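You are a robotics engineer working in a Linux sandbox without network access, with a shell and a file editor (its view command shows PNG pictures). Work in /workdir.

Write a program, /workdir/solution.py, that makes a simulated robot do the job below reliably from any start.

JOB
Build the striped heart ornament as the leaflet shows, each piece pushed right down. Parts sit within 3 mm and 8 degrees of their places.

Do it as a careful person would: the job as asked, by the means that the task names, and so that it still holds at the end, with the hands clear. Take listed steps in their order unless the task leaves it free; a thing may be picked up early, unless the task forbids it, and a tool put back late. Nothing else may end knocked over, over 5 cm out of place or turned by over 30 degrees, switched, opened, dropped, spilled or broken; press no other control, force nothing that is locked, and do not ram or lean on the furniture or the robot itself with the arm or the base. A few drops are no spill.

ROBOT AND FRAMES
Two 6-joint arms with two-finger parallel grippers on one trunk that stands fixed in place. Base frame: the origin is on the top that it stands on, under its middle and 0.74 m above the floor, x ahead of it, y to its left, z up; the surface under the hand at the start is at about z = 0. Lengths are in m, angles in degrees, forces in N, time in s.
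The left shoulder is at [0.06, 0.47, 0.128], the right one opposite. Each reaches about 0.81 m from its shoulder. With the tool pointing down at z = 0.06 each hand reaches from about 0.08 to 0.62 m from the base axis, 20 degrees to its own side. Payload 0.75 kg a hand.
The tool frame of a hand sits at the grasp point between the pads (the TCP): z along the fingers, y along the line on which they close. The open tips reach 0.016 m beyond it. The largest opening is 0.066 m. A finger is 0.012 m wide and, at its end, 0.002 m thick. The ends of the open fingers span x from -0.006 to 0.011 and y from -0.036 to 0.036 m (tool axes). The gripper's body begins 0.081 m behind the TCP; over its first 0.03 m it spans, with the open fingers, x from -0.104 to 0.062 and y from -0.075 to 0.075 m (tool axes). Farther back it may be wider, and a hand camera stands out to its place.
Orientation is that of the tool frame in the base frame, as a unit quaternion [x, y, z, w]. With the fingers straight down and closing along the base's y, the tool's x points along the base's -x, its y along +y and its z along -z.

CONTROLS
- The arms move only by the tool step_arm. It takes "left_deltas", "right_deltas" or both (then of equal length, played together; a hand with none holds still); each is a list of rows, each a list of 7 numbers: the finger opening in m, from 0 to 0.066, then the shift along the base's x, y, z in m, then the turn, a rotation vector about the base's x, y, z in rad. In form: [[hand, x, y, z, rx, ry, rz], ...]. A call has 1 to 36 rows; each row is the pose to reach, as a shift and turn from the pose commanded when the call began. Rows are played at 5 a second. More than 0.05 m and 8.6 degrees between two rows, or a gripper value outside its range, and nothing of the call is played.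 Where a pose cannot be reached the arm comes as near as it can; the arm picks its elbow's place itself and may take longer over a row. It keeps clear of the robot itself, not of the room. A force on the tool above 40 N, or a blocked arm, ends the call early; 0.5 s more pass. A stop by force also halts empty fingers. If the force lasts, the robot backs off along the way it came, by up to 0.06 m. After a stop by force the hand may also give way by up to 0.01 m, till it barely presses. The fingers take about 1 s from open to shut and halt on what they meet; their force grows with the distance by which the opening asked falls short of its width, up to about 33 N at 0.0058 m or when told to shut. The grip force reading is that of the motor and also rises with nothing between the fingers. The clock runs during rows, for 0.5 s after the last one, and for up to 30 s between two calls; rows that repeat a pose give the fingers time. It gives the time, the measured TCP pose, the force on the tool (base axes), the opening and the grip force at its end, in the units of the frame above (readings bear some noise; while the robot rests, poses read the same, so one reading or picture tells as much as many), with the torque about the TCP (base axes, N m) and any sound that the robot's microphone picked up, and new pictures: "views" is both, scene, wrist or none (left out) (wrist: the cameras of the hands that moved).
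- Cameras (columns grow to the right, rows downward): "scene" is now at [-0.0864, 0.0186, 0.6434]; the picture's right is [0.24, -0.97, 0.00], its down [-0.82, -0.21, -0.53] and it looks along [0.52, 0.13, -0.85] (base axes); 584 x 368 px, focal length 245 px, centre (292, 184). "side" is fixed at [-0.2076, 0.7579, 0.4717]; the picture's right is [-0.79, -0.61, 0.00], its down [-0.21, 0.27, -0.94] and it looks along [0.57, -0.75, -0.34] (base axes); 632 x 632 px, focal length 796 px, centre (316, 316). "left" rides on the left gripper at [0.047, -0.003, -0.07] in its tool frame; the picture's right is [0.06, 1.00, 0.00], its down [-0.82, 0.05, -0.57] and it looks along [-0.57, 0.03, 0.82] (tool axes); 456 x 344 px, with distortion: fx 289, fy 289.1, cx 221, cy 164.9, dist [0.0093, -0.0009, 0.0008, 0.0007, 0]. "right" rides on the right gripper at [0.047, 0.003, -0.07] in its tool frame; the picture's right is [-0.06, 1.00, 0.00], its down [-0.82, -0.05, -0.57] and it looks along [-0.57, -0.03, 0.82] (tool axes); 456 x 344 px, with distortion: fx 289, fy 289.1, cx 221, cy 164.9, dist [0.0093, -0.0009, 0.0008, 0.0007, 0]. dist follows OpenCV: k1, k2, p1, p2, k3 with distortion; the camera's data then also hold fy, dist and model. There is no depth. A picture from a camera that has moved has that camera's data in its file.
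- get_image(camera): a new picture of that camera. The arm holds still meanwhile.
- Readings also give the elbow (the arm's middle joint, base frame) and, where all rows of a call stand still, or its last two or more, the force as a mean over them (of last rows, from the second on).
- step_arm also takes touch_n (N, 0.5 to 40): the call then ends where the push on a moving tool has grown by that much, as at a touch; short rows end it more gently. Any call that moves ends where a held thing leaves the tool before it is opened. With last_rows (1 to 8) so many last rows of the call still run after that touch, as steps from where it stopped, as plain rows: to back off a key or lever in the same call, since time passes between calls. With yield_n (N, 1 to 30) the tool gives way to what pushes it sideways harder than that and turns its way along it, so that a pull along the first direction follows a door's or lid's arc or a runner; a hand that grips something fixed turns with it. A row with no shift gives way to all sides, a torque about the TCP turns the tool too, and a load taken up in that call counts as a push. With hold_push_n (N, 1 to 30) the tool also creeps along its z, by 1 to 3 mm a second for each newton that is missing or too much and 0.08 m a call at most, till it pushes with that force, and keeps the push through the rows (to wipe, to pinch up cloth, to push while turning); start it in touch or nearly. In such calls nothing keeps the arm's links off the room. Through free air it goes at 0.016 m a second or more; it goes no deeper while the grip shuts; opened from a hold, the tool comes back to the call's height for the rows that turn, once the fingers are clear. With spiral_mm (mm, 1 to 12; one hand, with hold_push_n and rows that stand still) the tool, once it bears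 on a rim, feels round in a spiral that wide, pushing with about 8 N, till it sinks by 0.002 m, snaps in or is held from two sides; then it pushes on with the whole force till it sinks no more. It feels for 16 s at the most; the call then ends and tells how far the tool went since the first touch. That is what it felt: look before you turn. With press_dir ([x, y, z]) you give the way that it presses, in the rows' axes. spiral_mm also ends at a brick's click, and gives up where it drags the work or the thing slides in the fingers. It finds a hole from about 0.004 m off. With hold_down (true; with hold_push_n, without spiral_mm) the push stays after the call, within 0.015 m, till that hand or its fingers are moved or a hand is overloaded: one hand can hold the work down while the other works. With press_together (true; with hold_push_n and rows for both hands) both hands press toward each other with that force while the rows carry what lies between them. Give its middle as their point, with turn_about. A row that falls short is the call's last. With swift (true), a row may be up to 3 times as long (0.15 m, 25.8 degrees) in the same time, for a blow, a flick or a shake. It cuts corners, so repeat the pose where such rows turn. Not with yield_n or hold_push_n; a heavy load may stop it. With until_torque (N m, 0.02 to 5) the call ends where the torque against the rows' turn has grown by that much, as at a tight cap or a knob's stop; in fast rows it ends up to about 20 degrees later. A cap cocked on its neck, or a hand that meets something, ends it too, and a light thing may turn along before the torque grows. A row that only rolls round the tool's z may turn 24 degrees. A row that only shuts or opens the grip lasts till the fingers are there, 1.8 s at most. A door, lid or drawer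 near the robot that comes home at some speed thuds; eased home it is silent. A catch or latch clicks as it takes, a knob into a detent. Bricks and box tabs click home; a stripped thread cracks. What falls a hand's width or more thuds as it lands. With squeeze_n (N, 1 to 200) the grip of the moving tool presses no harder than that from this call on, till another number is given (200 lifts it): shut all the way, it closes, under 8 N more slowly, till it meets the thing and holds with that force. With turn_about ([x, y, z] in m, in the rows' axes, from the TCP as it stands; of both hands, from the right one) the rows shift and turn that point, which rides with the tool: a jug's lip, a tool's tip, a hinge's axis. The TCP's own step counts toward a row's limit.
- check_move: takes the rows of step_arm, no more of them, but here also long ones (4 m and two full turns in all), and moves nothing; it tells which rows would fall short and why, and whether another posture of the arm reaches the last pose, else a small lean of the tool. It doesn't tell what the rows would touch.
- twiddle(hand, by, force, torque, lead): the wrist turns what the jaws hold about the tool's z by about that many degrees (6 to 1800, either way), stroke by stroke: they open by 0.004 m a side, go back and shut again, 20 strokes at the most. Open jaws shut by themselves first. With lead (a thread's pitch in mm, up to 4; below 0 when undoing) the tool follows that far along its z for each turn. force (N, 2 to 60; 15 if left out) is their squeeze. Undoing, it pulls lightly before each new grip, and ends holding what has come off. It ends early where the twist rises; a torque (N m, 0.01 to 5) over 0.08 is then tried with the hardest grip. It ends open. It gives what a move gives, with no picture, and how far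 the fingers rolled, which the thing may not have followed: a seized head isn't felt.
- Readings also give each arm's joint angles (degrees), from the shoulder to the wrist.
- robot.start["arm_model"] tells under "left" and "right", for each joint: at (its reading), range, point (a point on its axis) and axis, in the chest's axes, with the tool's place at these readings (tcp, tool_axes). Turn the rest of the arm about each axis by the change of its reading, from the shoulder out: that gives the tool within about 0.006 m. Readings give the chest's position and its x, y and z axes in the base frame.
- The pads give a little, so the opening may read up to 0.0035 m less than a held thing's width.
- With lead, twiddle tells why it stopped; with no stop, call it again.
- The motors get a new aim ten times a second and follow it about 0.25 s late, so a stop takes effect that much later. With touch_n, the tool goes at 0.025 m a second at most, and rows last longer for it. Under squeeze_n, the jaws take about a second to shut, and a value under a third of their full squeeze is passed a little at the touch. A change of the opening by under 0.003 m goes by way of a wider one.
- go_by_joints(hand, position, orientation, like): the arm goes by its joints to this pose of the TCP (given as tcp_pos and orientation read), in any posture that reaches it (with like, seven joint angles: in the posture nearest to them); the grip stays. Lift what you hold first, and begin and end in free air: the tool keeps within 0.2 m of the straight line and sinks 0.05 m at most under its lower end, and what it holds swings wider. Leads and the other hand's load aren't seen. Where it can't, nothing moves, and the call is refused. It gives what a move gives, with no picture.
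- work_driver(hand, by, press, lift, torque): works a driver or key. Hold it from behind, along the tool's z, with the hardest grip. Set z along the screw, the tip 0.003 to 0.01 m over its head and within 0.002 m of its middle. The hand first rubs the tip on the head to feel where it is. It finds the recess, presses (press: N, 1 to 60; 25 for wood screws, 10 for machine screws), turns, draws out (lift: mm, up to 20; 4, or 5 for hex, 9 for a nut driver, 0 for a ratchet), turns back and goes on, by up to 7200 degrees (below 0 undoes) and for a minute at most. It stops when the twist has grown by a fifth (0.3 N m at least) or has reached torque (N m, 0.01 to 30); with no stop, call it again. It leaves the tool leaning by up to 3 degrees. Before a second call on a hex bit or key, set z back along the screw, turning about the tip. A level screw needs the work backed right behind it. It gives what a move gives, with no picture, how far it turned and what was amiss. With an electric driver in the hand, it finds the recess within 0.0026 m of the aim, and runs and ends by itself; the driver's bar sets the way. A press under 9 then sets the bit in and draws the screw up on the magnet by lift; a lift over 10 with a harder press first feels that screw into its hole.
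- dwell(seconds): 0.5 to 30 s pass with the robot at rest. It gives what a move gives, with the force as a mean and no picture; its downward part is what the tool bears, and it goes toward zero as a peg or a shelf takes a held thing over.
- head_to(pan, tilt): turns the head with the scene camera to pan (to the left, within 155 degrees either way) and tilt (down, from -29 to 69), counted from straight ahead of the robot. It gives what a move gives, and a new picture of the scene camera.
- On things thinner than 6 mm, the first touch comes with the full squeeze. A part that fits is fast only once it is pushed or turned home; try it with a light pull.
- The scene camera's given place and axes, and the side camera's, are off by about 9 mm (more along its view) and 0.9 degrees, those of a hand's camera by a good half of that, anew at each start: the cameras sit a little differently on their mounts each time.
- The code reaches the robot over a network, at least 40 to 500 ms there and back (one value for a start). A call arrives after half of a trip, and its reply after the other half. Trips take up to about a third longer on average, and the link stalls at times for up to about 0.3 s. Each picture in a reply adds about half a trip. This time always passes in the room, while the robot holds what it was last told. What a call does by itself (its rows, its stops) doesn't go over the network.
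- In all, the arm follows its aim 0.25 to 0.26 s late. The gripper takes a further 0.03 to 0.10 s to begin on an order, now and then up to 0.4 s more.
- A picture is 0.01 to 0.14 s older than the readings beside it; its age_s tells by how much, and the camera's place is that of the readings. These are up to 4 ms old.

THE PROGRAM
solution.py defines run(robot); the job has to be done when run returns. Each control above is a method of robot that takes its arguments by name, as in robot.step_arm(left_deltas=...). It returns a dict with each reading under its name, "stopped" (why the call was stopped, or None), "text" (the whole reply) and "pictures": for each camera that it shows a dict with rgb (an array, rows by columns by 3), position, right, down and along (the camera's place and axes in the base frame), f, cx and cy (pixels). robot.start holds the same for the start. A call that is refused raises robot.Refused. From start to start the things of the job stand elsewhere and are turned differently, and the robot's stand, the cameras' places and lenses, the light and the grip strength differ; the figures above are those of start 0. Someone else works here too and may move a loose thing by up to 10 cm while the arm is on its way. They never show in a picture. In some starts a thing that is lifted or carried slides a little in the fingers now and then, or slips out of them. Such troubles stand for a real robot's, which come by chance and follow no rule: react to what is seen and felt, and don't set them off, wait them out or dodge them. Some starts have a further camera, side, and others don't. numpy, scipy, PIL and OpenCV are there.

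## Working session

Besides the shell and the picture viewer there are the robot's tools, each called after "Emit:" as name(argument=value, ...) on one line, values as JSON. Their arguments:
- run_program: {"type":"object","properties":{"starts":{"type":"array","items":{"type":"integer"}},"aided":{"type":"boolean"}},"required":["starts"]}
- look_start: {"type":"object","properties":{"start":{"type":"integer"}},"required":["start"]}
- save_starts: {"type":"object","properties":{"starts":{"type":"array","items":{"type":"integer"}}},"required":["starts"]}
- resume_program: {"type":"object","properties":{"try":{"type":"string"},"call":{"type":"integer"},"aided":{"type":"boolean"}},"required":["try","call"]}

Start 0 reads:
clock: 0.0
left_tcp_pos: [0.3405, 0.0888, 0.2291]
left_orientation: [0.003, 1.0, 0.006, -0.005]
left_force: [-0.4, -0.8, 0.7]
left_ft_torque: [0.03, -0.01, 0.02]
left_width: 0.066
left_finger_force: 0.2
left_joint angles: [53.6, 25.2, 0.0, 54.3, 0.1, 101.5, 53.3]
left_elbow: [0.1679, 0.324, 0.374]
right_tcp_pos: [0.3845, -0.3027, 0.2309]
right_orientation: [-0.002, 1.0, -0.003, -0.005]
right_force: [0.2, 1.2, 0.3]
right_ft_torque: [-0.03, -0.05, 0.03]
right_width: 0.066
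right_finger_force: 0.0
right_joint angles: [27.3, 1.6, 0.0, 87.7, 0.0, 91.6, 27.1]
right_elbow: [0.1201, -0.4389, 0.426]
chest position: [0.0001, -0.0001, 0.1281]
chest axes: [[1.0, 0.0004, 0.0], [-0.0004, 1.0, 0.0], [0.0, 0.0, 1.0]]
head pan, tilt: [14.1, 57.8]
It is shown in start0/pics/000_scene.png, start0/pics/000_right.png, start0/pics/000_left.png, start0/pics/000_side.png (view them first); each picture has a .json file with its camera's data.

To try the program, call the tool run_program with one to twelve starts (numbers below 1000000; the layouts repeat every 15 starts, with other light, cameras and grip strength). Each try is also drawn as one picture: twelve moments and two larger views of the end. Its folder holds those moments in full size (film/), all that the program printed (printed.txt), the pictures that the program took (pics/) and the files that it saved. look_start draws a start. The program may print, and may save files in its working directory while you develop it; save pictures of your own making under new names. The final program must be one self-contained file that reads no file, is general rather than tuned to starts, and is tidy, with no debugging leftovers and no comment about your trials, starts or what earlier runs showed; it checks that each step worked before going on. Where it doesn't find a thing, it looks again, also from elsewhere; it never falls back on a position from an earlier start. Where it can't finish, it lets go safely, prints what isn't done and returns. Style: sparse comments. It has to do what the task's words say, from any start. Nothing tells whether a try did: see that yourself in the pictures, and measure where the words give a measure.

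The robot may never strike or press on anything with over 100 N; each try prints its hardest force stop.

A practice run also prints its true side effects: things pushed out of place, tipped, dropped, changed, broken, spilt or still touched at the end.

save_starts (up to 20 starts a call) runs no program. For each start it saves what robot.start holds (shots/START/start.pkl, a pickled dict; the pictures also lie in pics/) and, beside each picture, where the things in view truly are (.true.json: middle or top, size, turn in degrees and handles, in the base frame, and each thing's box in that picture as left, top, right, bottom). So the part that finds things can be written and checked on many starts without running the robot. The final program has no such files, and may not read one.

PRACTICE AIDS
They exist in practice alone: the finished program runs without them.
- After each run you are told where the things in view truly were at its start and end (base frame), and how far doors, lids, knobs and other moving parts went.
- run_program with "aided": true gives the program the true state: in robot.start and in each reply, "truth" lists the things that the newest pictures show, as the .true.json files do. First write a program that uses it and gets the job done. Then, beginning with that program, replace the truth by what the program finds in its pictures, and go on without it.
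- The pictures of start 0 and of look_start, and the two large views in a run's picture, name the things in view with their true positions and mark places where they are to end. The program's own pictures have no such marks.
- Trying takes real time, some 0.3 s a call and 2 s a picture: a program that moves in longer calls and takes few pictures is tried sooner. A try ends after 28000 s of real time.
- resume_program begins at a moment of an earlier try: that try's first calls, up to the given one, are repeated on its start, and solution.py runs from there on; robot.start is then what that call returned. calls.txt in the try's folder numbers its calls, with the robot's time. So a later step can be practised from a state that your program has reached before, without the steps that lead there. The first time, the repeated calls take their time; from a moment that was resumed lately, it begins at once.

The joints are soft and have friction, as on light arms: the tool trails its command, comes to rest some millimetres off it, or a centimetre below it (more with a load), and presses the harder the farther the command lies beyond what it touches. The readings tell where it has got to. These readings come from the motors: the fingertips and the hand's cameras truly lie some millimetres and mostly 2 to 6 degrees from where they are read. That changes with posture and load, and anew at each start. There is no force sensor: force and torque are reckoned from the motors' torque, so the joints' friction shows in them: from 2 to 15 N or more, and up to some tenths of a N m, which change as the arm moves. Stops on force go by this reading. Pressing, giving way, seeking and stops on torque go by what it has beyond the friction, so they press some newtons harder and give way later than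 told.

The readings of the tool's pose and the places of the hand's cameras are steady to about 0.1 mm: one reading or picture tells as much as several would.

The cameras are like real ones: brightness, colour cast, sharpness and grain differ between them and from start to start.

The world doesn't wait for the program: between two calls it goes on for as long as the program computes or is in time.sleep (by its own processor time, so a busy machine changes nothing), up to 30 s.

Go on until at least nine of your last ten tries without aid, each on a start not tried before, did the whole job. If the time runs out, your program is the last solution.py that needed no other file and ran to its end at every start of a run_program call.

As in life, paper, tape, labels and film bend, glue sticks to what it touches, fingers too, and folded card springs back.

```bash
cd /workdir; ls -laR . | head -50; cat start0/pics/*.json; nproc; free -g
```

```text
.:
total 16
drwxr-xr-x  4 agent agent 4096 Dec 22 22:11 .
drwxr-xr-x 22 root  root  4096 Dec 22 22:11 ..
drwxr-xr-x  2 agent agent 4096 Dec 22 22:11 pics
drwxr-xr-x  3 agent agent 4096 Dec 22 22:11 start0

./pics:
total 8
drwxr-xr-x 2 agent agent 4096 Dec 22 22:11 .
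drwxr-xr-x 4 agent agent 4096 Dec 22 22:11 ..

./start0:
total 12
drwxr-xr-x 3 agent agent 4096 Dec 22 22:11 .
drwxr-xr-x 4 agent agent 4096 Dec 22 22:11 ..
drwxr-xr-x 2 agent agent 4096 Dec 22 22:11 pics

./start0/pics:
total 1312
drwxr-xr-x 2 agent agent   4096 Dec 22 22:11 .
drwxr-xr-x 3 agent agent   4096 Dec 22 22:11 ..
-rw-r--r-- 1 agent agent    273 Jan  1  1970 000_left.json
-rw-r--r-- 1 agent agent 206882 Jan  1  1970 000_left.png
-rw-r--r-- 1 agent agent    278 Jan  1  1970 000_right.json
-rw-r--r-- 1 agent agent 236945 Jan  1  1970 000_right.png
-rw-r--r-- 1 agent agent    197 Jan  1  1970 000_scene.json
-rw-r--r-- 1 agent agent 334847 Jan  1  1970 000_scene.png
-rw-r--r-- 1 agent agent    200 Jan  1  1970 000_side.json
-rw-r--r-- 1 agent agent 536135 Jan  1  1970 000_side.png
{"position": [0.294, 0.085, 0.3002], "right": [-0.0536, 0.9985, 0.0134], "down": [0.8225, 0.0365, 0.5675], "along": [0.5662, 0.0415, -0.8233], "f": 289.0, "cx": 221.0, "cy": 164.9, "fy": 289.1, "dist": [0.0093, -0.0009, 0.0008, 0.0007, 0], "model": "radial", "age_s": 0.14}{"position": [0.3383, -0.2996, 0.3017], "right": [0.0567, 0.9984, -0.0069], "down": [0.8224, -0.0428, 0.5672], "along": [0.566, -0.0378, -0.8235], "f": 289.0, "cx": 221.0, "cy": 164.9, "fy": 289.1, "dist": [0.0093, -0.0009, 0.0008, 0.0007, 0], "model": "radial", "age_s": 0.136}{"position": [-0.0864, 0.0186, 0.6434], "right": [0.2446, -0.9696, 0.0], "down": [-0.8203, -0.207, -0.5331], "along": [0.5169, 0.1304, -0.846], "f": 245.1, "cx": 292.0, "cy": 184.0, "age_s": 0.113}{"position": [-0.2076, 0.7579, 0.4717], "right": [-0.7935, -0.6086, 0.0], "down": [-0.2067, 0.2695, -0.9405], "along": [0.5724, -0.7463, -0.3397], "f": 795.5, "cx": 316.0, "cy": 316.0, "age_s": 0.136}2
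               total        used        free      shared  buff/cache   available
Mem:               3           0           3           0           0           3
Swap:              0           0           0
```

View /workdir/start0/pics/000_scene.png

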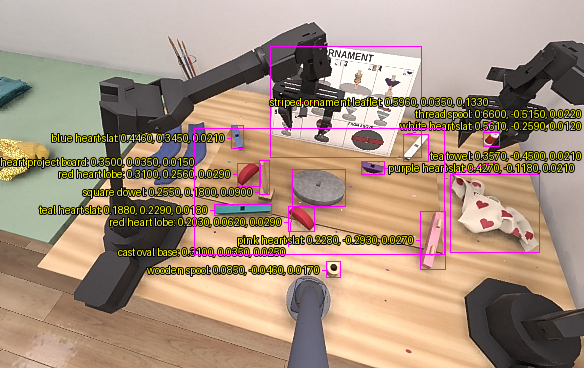

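View /workdir/start0/pics/000_right.png

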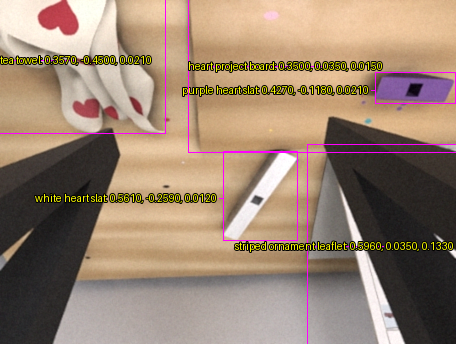

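View /workdir/start0/pics/000_left.png

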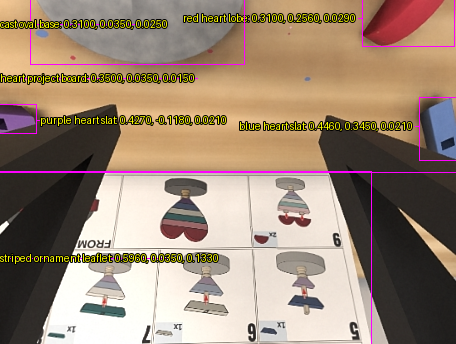

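View /workdir/start0/pics/000_side.png

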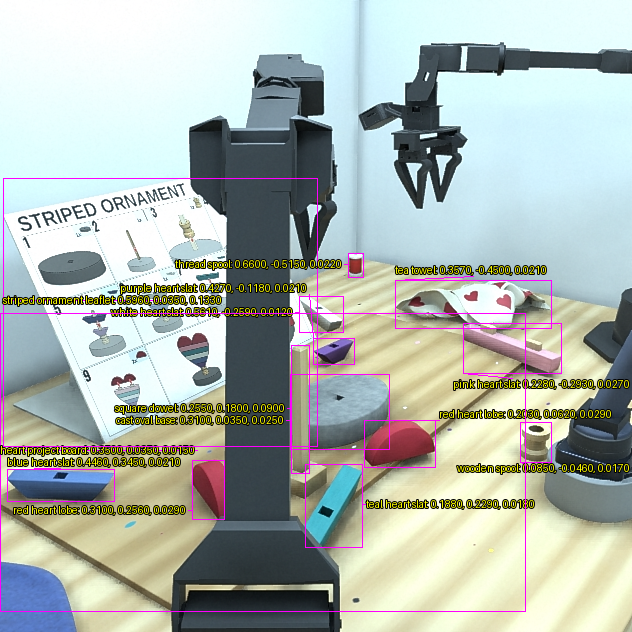

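Emit:
save_starts(starts=[0,1,2,3,4,5,6,7,8,9,10,11,12,13,14])

```text
shots/0: start.pkl, pics/000_scene.true.json, pics/000_right.true.json, pics/000_left.true.json, pics/000_side.true.json
shots/1: start.pkl, pics/000_scene.true.json, pics/000_right.true.json, pics/000_left.true.json, pics/000_side.true.json
shots/2: start.pkl, pics/000_scene.true.json, pics/000_right.true.json, pics/000_left.true.json, pics/000_side.true.json
shots/3: start.pkl, pics/000_scene.true.json, pics/000_right.true.json, pics/000_left.true.json, pics/000_side.true.json
shots/4: start.pkl, pics/000_scene.true.json, pics/000_right.true.json, pics/000_left.true.json, pics/000_side.true.json
shots/5: start.pkl, pics/000_scene.true.json, pics/000_right.true.json, pics/000_left.true.json, pics/000_side.true.json
shots/6: start.pkl, pics/000_scene.true.json, pics/000_right.true.json, pics/000_left.true.json, pics/000_side.true.json
shots/7: start.pkl, pics/000_scene.true.json, pics/000_right.true.json, pics/000_left.true.json, pics/000_side.true.json
shots/8: start.pkl, pics/000_scene.true.json, pics/000_right.true.json, pics/000_left.true.json, pics/000_side.true.json
shots/9: start.pkl, pics/000_scene.true.json, pics/000_right.true.json, pics/000_left.true.json, pics/000_side.true.json
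shots/10: start.pkl, pics/000_scene.true.json, pics/000_right.true.json, pics/000_left.true.json, pics/000_side.true.json
shots/11: start.pkl, pics/000_scene.true.json, pics/000_right.true.json, pics/000_left.true.json, pics/000_side.true.json
shots/12: start.pkl, pics/000_scene.true.json, pics/000_right.true.json, pics/000_left.true.json, pics/000_side.true.json
shots/13: start.pkl, pics/000_scene.true.json, pics/000_right.true.json, pics/000_left.true.json, pics/000_side.true.json
shots/14: start.pkl, pics/000_scene.true.json, pics/000_right.true.json, pics/000_left.true.json, pics/000_side.true.json
```

```bash
cd /workdir; ls shots/0 shots/0/pics; cat shots/0/pics/000_scene.true.json; python3 -c "
import pickle
s=pickle.load(open('shots/0/start.pkl','rb'))
for k,v in s.items():
    if k=='pictures':
        for c,p in v.items(): print(c,{a:(b if a!='rgb' else b.shape) for a,b in p.items()})
    else: print(k,repr(v))
"; python3 -V; python3 -c "import cv2,scipy,numpy;print(cv2.__version__,scipy.__version__,numpy.__version__)"; pip list 2>/dev/null; which gcc g++ cc
```

```text
shots/0:
pics
start.pkl

shots/0/pics:
000_left.json
000_left.png
000_left.true.json
000_right.json
000_right.png
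000_right.true.json
000_scene.json
000_scene.png
000_scene.true.json
000_side.json
000_side.png
000_side.true.json
{"time_s": 0.0, "things": [{"name": "square dowel", "centre": [0.255, 0.18, 0.09], "size": [0.012, 0.012, 0.161], "yaw": -90.0, "tilt": 0, "foot_top_z": [0.009, 0.17], "box": [259, 160, 269, 194]}, {"name": "wooden spool", "centre": [0.085, -0.046, 0.017], "size": [0.032, 0.032, 0.034], "yaw": 167.0, "tilt": 0, "foot_top_z": [0.0, 0.034], "box": [326, 261, 340, 277]}, {"name": "purple heart slat", "centre": [0.427, -0.118, 0.021], "size": [0.07, 0.022, 0.023], "yaw": 86.0, "tilt": 0, "foot_top_z": [0.009, 0.032], "box": [361, 161, 384, 174]}, {"name": "blue heart slat", "centre": [0.446, 0.345, 0.021], "size": [0.11, 0.022, 0.023], "yaw": -147.0, "tilt": 0, "foot_top_z": [0.009, 0.032], "box": [231, 125, 243, 148]}, {"name": "white heart slat", "centre": [0.561, -0.259, 0.012], "size": [0.142, 0.022, 0.023], "yaw": 152.0, "tilt": 0, "foot_top_z": [0.0, 0.023], "box": [403, 134, 428, 161]}, {"name": "teal heart slat", "centre": [0.188, 0.229, 0.018], "size": [0.162, 0.022, 0.023], "yaw": -75.0, "tilt": 13, "foot_top_z": [-0.001, 0.037], "box": [214, 204, 271, 215]}, {"name": "pink heart slat", "centre": [0.228, -0.293, 0.027], "size": [0.168, 0.022, 0.035], "yaw": -15.0, "tilt": 0, "foot_top_z": [0.009, 0.044], "box": [420, 211, 445, 269]}, {"name": "red heart lobe", "centre": [0.31, 0.256, 0.029], "size": [0.083, 0.022, 0.04], "yaw": 155.0, "tilt": 0, "foot_top_z": [0.009, 0.049], "box": [237, 163, 260, 186]}, {"name": "red heart lobe", "centre": [0.203, 0.062, 0.029], "size": [0.083, 0.022, 0.04], "yaw": 61.0, "tilt": 0, "foot_top_z": [0.009, 0.049], "box": [288, 206, 314, 231]}, {"name": "cast oval base", "centre": [0.31, 0.035, 0.025], "size": [0.16, 0.11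, 0.032], "yaw": -90.0, "tilt": 0, "foot_top_z": [0.009, 0.041], "box": [292, 169, 345, 206]}, {"name": "heart project board", "centre": [0.35, 0.035, 0.015], "size": [0.72, 0.3, 0.029], "yaw": -90.0, "tilt": 0, "foot_top_z": [0.0, 0.029], "box": [194, 128, 444, 254]}, {"name": "tea towel", "centre": [0.357, -0.45, 0.021], "corners": [[0.261, -0.543, 0.001], [0.294, -0.584, 0.001], [0.468, -0.447, 0.01], [0.471, -0.361, 0.014]], "top_z": 0.056, "own_corners": [[0.471, -0.361, 0.014], [0.468, -0.447, 0.01], [0.261, -0.543, 0.001], [0.388, -0.409, 0.046]], "lies_open": 0.21, "box": [450, 174, 539, 252]}, {"name": "striped ornament leaflet", "centre": [0.596, 0.035, 0.133], "size": [0.42, 0.193, 0.265], "yaw": -90.0, "tilt": 0, "foot_top_z": [0.0, 0.265], "box": [270, 46, 421, 157]}, {"name": "thread spool", "centre": [0.66, -0.515, 0.022], "size": [0.028, 0.028, 0.043], "yaw": 90.0, "tilt": 0, "foot_top_z": [0.0, 0.043], "box": [483, 132, 499, 146]}]}stopped None
text 'clock: 0.0\nleft_tcp_pos: [0.3405, 0.0888, 0.2291]\nleft_orientation: [0.003, 1.0, 0.006, -0.005]\nleft_force: [-0.4, -0.8, 0.7]\nleft_ft_torque: [0.03, -0.01, 0.02]\nleft_width: 0.066\nleft_finger_force: 0.2\nleft_joint angles: [53.6, 25.2, 0.0, 54.3, 0.1, 101.5, 53.3]\nleft_elbow: [0.1679, 0.324, 0.374]\nright_tcp_pos: [0.3845, -0.3027, 0.2309]\nright_orientation: [-0.002, 1.0, -0.003, -0.005]\nright_force: [0.2, 1.2, 0.3]\nright_ft_torque: [-0.03, -0.05, 0.03]\nright_width: 0.066\nright_finger_force: 0.0\nright_joint angles: [27.3, 1.6, 0.0, 87.7, 0.0, 91.6, 27.1]\nright_elbow: [0.1201, -0.4389, 0.426]\nchest position: [0.0001, -0.0001, 0.1281]\nchest axes: [[1.0, 0.0004, 0.0], [-0.0004, 1.0, 0.0], [0.0, 0.0, 1.0]]\nhead pan, tilt: [14.1, 57.8]'
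clock 0.0
left_tcp_pos [0.3405, 0.0888, 0.2291]
left_orientation [0.003, 1.0, 0.006, -0.005]
left_force [-0.4, -0.8, 0.7]
left_ft_torque [0.03, -0.01, 0.02]
left_width 0.066
left_finger_force 0.2
left_joint angles [53.6, 25.2, 0.0, 54.3, 0.1, 101.5, 53.3]
left_elbow [0.1679, 0.324, 0.374]
right_tcp_pos [0.3845, -0.3027, 0.2309]
right_orientation [-0.002, 1.0, -0.003, -0.005]
right_force [0.2, 1.2, 0.3]
right_ft_torque [-0.03, -0.05, 0.03]
right_width 0.066
right_finger_force 0.0
right_joint angles [27.3, 1.6, 0.0, 87.7, 0.0, 91.6, 27.1]
right_elbow [0.1201, -0.4389, 0.426]
chest position [0.0001, -0.0001, 0.1281]
chest axes [[1.0, 0.0004, 0.0], [-0.0004, 1.0, 0.0], [0.0, 0.0, 1.0]]
head pan, tilt [14.1, 57.8]
scene {'position': array([-0.0864,  0.0186,  0.6434]), 'right': array([ 0.2446, -0.9696,  0.    ]), 'down': array([-0.8203, -0.207 , -0.5331]), 'along': array([ 0.5169,  0.1304, -0.846 ]), 'f': 245.1, 'cx': 292.0, 'cy': 184.0, 'age_s': 0.113, 'rgb': (368, 584, 3)}
right {'position': array([ 0.3383, -0.2996,  0.3017]), 'right': array([ 0.0567,  0.9984, -0.0069]), 'down': array([ 0.8224, -0.0428,  0.5672]), 'along': array([ 0.566 , -0.0378, -0.8235]), 'f': 289.0, 'cx': 221.0, 'cy': 164.9, 'fy': 289.1, 'dist': array([ 0.0093, -0.0009,  0.0008,  0.0007,  0.    ]), 'model': 'radial', 'age_s': 0.136, 'rgb': (344, 456, 3)}
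left {'position': array([0.294 , 0.085 , 0.3002]), 'right': array([-0.0536,  0.9985,  0.0134]), 'down': array([0.8225, 0.0365, 0.5675]), 'along': array([ 0.5662,  0.0415, -0.8233]), 'f': 289.0, 'cx': 221.0, 'cy': 164.9, 'fy': 289.1, 'dist': array([ 0.0093, -0.0009,  0.0008,  0.0007,  0.    ]), 'model': 'radial', 'age_s': 0.14, 'rgb': (344, 456, 3)}
side {'position': array([-0.2076,  0.7579,  0.4717]), 'right': array([-0.7935, -0.6086,  0.    ]), 'down': array([-0.2067,  0.2695, -0.9405]), 'along': array([ 0.5724, -0.7463, -0.3397]), 'f': 795.5, 'cx': 316.0, 'cy': 316.0, 'age_s': 0.136, 'rgb': (632, 632, 3)}
arm_model {'left': {'at': [53.63, 25.21, 0.0, 54.27, 0.09, 101.49, 53.25], 'range': [[-175.0, 175.0], [-104.0, 70.0], [0.0, 0.0], [2.0, 178.0], [-175.0, 175.0], [-105.0, 126.0], [-175.0, 175.0]], 'point': [[0.06, 0.47, -0.048], [0.06, 0.47, 0.0], [0.06, 0.47, 0.0], [0.1677, 0.3237, 0.2461], [0.2843, 0.1654, 0.2826], [0.3426, 0.0862, 0.3009], [0.3414, 0.0876, 0.1962]], 'axis': [[0.0, 0.0, -1.0], [0.8052, 0.593, 0.0], [0.0, 0.0, 0.0], [0.8052, 0.593, 0.0], [-0.583, 0.7917, -0.1826], [0.8054, 0.5928, -0.0016], [0.0113, -0.0127, 0.9999]], 'slides': [False, False, False, False, False, False, False], 'tcp': [0.3404, 0.0888, 0.1012], 'tool_axes': [[-0.9999, 0.006, 0.0105], [0.0062, 0.9999, 0.0126], [-0.0105, 0.0127, -0.9999]]}, 'right': {'at': [27.3, 1.55, 0.0, 87.67, -0.02, 91.55, 27.09], 'range': [[-175.0, 175.0], [-104.0, 70.0], [0.0, 0.0], [2.0, 178.0], [-175.0, 175.0], [-105.0, 126.0], [-175.0, 175.0]], 'point': [[0.06, -0.47, -0.048], [0.06, -0.47, 0.0], [0.06, -0.47, 0.0], [0.1201, -0.439, 0.2983], [0.2978, -0.3472, 0.301], [0.3867, -0.3014, 0.3024], [0.3854, -0.302, 0.1977]], 'axis': [[0.0, 0.0, 1.0], [-0.4587, 0.8886, 0.0], [0.0, 0.0, 0.0], [-0.4587, 0.8886, 0.0], [0.8885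, 0.4587, 0.0136], [-0.4587, 0.8886, -0.0003], [-0.0118, -0.0065, -0.9999]], 'slides': [False, False, False, False, False, False, False], 'tcp': [0.3844, -0.3027, 0.1027], 'tool_axes': [[-0.9999, -0.0028, 0.0111], [-0.0029, 1.0, -0.0064], [-0.011, -0.0065, -0.9999]]}}
Python 3.13.15
4.12.0 1.16.1 2.3.5which: no gcc in (/usr/local/sbin:/usr/local/bin:/usr/sbin:/usr/bin:/sbin:/bin)
which: no g++ in (/usr/local/sbin:/usr/local/bin:/usr/sbin:/usr/bin:/sbin:/bin)
which: no cc in (/usr/local/sbin:/usr/local/bin:/usr/sbin:/usr/bin:/sbin:/bin)
```

```bash
cd /workdir; mkdir -p v; cat > mont.py <<'E'
import cv2,sys,numpy as np
def mont(files,out,cols=2,scale=1.0):
    ims=[cv2.imread(f) if isinstance(f,str) else f for f in files]
    ims=[cv2.resize(i,None,fx=scale,fy=scale,interpolation=cv2.INTER_CUBIC if scale>1 else cv2.INTER_AREA) for i in ims]
    h=max(i.shape[0] for i in ims);w=max(i.shape[1] for i in ims)
    rows=(len(ims)+cols-1)//cols
    M=np.zeros((rows*h,cols*w,3),np.uint8)
    for k,i in enumerate(ims):
        M[k//cols*h:k//cols*h+i.shape[0],k%cols*w:k%cols*w+i.shape[1]]=i
        if isinstance(files[k],str): cv2.putText(M,files[k][-28:],(k%cols*w+3,k//cols*h+12),0,0.4,(0,255,0),1)
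    cv2.imwrite(out,M)
if __name__=='__main__':
    mont(sys.argv[4:],sys.argv[1],int(sys.argv[2]),float(sys.argv[3]))
E
python3 mont.py v/a.png 3 1 shots/{0,1,2,3,4,5,6,7,8}/pics/000_scene.png
python3 mont.py v/b.png 3 1 shots/{9,10,11,12,13,14}/pics/000_scene.png
python3 mont.py v/c.png 3 1 shots/{1,2,3,4,5,6}/pics/000_side.png
python3 - <<'E'
import json,glob
for s in range(15):
    T={}
    for c in ['scene','side','left','right']:
        for t in json.load(open(f'/workdir/shots/{s}/pics/000_{c}.true.json'))['things']:
            T[(t['name'],tuple(t['centre']))]=t
    print('--',s)
    for k,t in T.items():
        n=t['name']
        if any(w in n for w in ['dowel','wooden spool','slat','lobe','base','board','leaflet']):
            print(n.replace('heart ','')[:13],*[int(round(1000*x)) for x in t['centre']],'|',*([int(round(1000*x)) for x in t['size']] if s<3 else [int(1000*t['size'][0])]),'|',int(t['yaw']),t['tilt'] or '',end='; ')
        else: print(n,*[int(round(1000*x)) for x in t['centre'][:2]],end='; ')
    print()
E
```

```text
-- 0
square dowel 255 180 90 | 12 12 161 | -90 ; wooden spool 85 -46 17 | 32 32 34 | 167 ; purple slat 427 -118 21 | 70 22 23 | 86 ; blue slat 446 345 21 | 110 22 23 | -147 ; white slat 561 -259 12 | 142 22 23 | 152 ; teal slat 188 229 18 | 162 22 23 | -75 13; pink slat 228 -293 27 | 168 22 35 | -15 ; red lobe 310 256 29 | 83 22 40 | 155 ; red lobe 203 62 29 | 83 22 40 | 61 ; cast oval bas 310 35 25 | 160 110 32 | -90 ; project board 350 35 15 | 720 300 29 | -90 ; tea towel 357 -450; striped ornam 596 35 133 | 420 193 265 | -90 ; thread spool 660 -515; 
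-- 1
square dowel 255 180 90 | 12 12 161 | -90 ; wooden spool 294 -135 26 | 32 32 34 | -70 ; purple slat 277 -303 21 | 70 22 23 | -167 ; blue slat 377 303 21 | 110 22 23 | -89 ; white slat 440 -200 21 | 142 22 23 | -87 ; teal slat 216 285 21 | 162 22 23 | 113 ; pink slat 370 -259 27 | 168 22 35 | -101 ; red lobe 447 263 29 | 83 22 40 | 127 ; red lobe 431 19 29 | 83 22 40 | 125 ; cast oval bas 310 35 25 | 160 110 32 | -90 ; project board 350 35 15 | 720 300 29 | -90 ; tea towel 357 -450; striped ornam 596 35 133 | 420 193 265 | -90 ; 
-- 2
square dowel 255 180 90 | 12 12 161 | -90 ; wooden spool 317 -82 26 | 32 32 34 | 166 ; purple slat 237 -103 21 | 70 22 23 | -83 ; blue slat 287 277 21 | 110 22 23 | -92 ; white slat 432 -137 21 | 142 22 23 | 92 ; teal slat 440 255 21 | 162 22 23 | -88 ; pink slat 370 -205 27 | 168 22 35 | -93 ; red lobe 85 189 20 | 83 22 40 | 38 ; red lobe 206 -255 29 | 83 22 40 | -61 ; cast oval bas 310 35 25 | 160 110 32 | -90 ; project board 350 35 15 | 720 300 29 | -90 ; tea towel 357 -450; striped ornam 596 35 133 | 420 193 265 | -90 ; thread spool 660 -515; 
-- 3
square dowel 255 180 90 | 12 | -90 ; wooden spool 258 -225 26 | 32 | 163 ; purple slat 260 -295 21 | 70 | -66 ; blue slat 346 182 21 | 110 | 23 ; white slat 399 -154 21 | 142 | 13 ; teal slat 410 356 21 | 162 | -166 ; pink slat 221 47 27 | 168 | 84 ; red lobe 253 286 29 | 83 | 134 ; red lobe 422 -34 29 | 83 | -16 ; cast oval bas 310 35 25 | 160 | -90 ; project board 350 35 15 | 720 | -90 ; striped ornam 596 35 133 | 420 | -90 ; tea towel 357 -450; 
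-- 4
square dowel 255 180 90 | 12 | -90 ; wooden spool 440 60 26 | 32 | 95 ; purple slat 217 -25 21 | 70 | -80 ; blue slat 333 198 21 | 110 | 7 ; white slat 417 -171 21 | 142 | 40 ; teal slat 445 310 21 | 162 | -156 ; pink slat 297 -307 27 | 168 | -16 ; red lobe 326 338 29 | 83 | 84 ; red lobe 135 -133 20 | 83 | 37 ; cast oval bas 310 35 25 | 160 | -90 ; project board 350 35 15 | 720 | -90 ; tea towel 357 -450; striped ornam 596 35 133 | 420 | -90 ; 
-- 5
square dowel 255 180 90 | 12 | -90 ; wooden spool 458 -78 26 | 32 | 114 ; purple slat 367 -281 21 | 70 | 84 ; blue slat 351 369 21 | 110 | -34 ; white slat 377 -192 21 | 142 | 0 ; teal slat 396 263 21 | 162 | 173 ; pink slat 228 -243 27 | 168 | 92 ; red lobe 215 247 29 | 83 | -37 ; red lobe 181 126 26 | 83 | 153 9; cast oval bas 310 35 25 | 160 | -90 ; project board 350 35 15 | 720 | -90 ; striped ornam 596 35 133 | 420 | -90 ; tea towel 357 -450; 
-- 6
square dowel 255 180 90 | 12 | -90 ; wooden spool 337 171 26 | 32 | -90 ; purple slat 256 -227 21 | 70 | -7 ; blue slat 394 244 21 | 110 | 77 ; white slat 360 -86 21 | 142 | -178 ; teal slat 454 165 21 | 162 | 81 ; pink slat 157 -147 23 | 168 | 8 4; red lobe 197 320 29 | 83 | -166 13; red lobe 450 -159 29 | 83 | 127 ; cast oval bas 310 35 25 | 160 | -90 ; project board 350 35 15 | 720 | -90 ; tea towel 357 -450; striped ornam 596 35 133 | 420 | -90 ; 
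-- 7
square dowel 255 180 90 | 12 | -90 ; wooden spool 223 -60 26 | 32 | 86 ; purple slat 162 -126 12 | 70 | 9 ; blue slat 374 188 21 | 110 | -28 ; white slat 403 -309 21 | 142 | -26 ; teal slat 130 205 12 | 162 | -78 ; pink slat 330 -201 27 | 168 | 24 ; red lobe 433 288 29 | 83 | -61 ; red lobe 445 -35 29 | 83 | 87 ; cast oval bas 310 35 25 | 160 | -90 ; project board 350 35 15 | 720 | -90 ; striped ornam 596 35 133 | 420 | -90 ; tea towel 357 -450; 
-- 8
square dowel 255 180 90 | 12 | -90 ; wooden spool 306 195 26 | 32 | 32 ; purple slat 437 -16 21 | 70 | 144 ; blue slat 273 266 21 | 110 | 163 ; white slat 172 -81 17 | 142 | 62 8; teal slat 457 345 21 | 162 | 120 ; pink slat 264 -249 27 | 168 | 178 ; red lobe 410 124 29 | 83 | 114 ; red lobe 183 172 27 | 83 | -154 9; cast oval bas 310 35 25 | 160 | -90 ; project board 350 35 15 | 720 | -90 ; striped ornam 596 35 133 | 420 | -90 ; tea towel 357 -450; blue sock 349 495; 
-- 9
square dowel 255 180 90 | 12 | -90 ; wooden spool 452 39 26 | 32 | -32 ; purple slat 443 -71 21 | 70 | 166 ; blue slat 344 323 21 | 110 | 82 ; white slat 482 -254 21 | 142 | 8 ; teal slat 448 172 21 | 162 | 110 ; pink slat 350 -166 27 | 168 | -77 ; red lobe 243 312 29 | 83 | -17 ; red lobe 237 -214 29 | 83 | 97 ; cast oval bas 310 35 25 | 160 | -90 ; project board 350 35 15 | 720 | -90 ; tea towel 357 -450; striped ornam 596 35 133 | 420 | -90 ; thread spool 660 -515; 
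-- 10
square dowel 255 80 90 | 12 | -90 ; wooden spool 360 -208 26 | 32 | 60 ; purple slat 462 -286 21 | 70 | 80 ; blue slat 217 153 21 | 110 | 37 ; white slat 167 -125 11 | 142 | -93 90; teal slat 448 207 21 | 162 | 86 ; pink slat 332 -285 27 | 168 | -21 ; red lobe 298 267 29 | 83 | -119 ; red lobe 446 -72 29 | 83 | -90 ; cast oval bas 310 -65 25 | 160 | -90 ; project board 350 -65 15 | 720 | -90 ; tea towel 357 -550; striped ornam 596 -65 133 | 420 | -90 ; blue sock 349 395; thread spool 660 -615; 
-- 11
square dowel 255 180 90 | 12 | -90 ; wooden spool 423 122 26 | 32 | 53 ; purple slat 239 -188 21 | 70 | 40 ; blue slat 438 306 21 | 110 | 89 ; white slat 464 -252 21 | 142 | -98 ; teal slat 236 349 21 | 162 | 172 ; pink slat 432 -61 27 | 168 | -92 ; red lobe 236 276 29 | 83 | 152 ; red lobe 181 130 26 | 83 | 172 9; cast oval bas 310 35 25 | 160 | -90 ; project board 350 35 15 | 720 | -90 ; striped ornam 596 35 133 | 420 | -90 ; tea towel 357 -450; 
-- 12
square dowel 255 180 90 | 12 | -90 ; wooden spool 212 -152 26 | 32 | -109 ; purple slat 170 52 11 | 70 | -59 90; blue slat 334 211 21 | 110 | -118 ; white slat 209 -257 21 | 142 | -106 ; teal slat 446 156 21 | 162 | -109 ; pink slat 370 -205 27 | 168 | -93 ; red lobe 103 33 20 | 83 | -1 ; red lobe 494 -238 29 | 83 | -2 ; cast oval bas 310 35 25 | 160 | -90 ; project board 350 35 15 | 720 | -90 ; striped ornam 596 35 133 | 420 | -90 ; tea towel 357 -450; 
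-- 13
square dowel 255 180 90 | 12 | -90 ; wooden spool 437 87 26 | 32 | 26 ; purple slat 274 -285 21 | 70 | -4 ; blue slat 233 374 21 | 110 | 34 ; white slat 440 -200 21 | 142 | -87 ; teal slat 425 288 21 | 162 | -98 ; pink slat 370 -205 27 | 168 | -93 ; red lobe 481 316 29 | 83 | -93 ; red lobe 309 192 29 | 83 | 125 ; cast oval bas 310 35 25 | 160 | -90 ; project board 350 35 15 | 720 | -90 ; tea towel 357 -450; striped ornam 596 35 133 | 420 | -90 ; blue sock 349 495; 
-- 14
square dowel 255 180 90 | 12 | -90 ; wooden spool 316 -274 26 | 32 | -113 ; purple slat 248 -226 21 | 70 | -116 ; blue slat 411 269 21 | 110 | -74 ; white slat 461 -177 21 | 142 | -96 ; teal slat 208 325 21 | 162 | 59 ; pink slat 280 -104 27 | 168 | -9 ; red lobe 207 147 29 | 83 | -179 ; red lobe 451 57 29 | 83 | -101 ; cast oval bas 310 35 25 | 160 | -90 ; project board 350 35 15 | 720 | -90 ; striped ornam 596 35 133 | 420 | -90 ; tea towel 357 -450; blue sock 349 495; 
```

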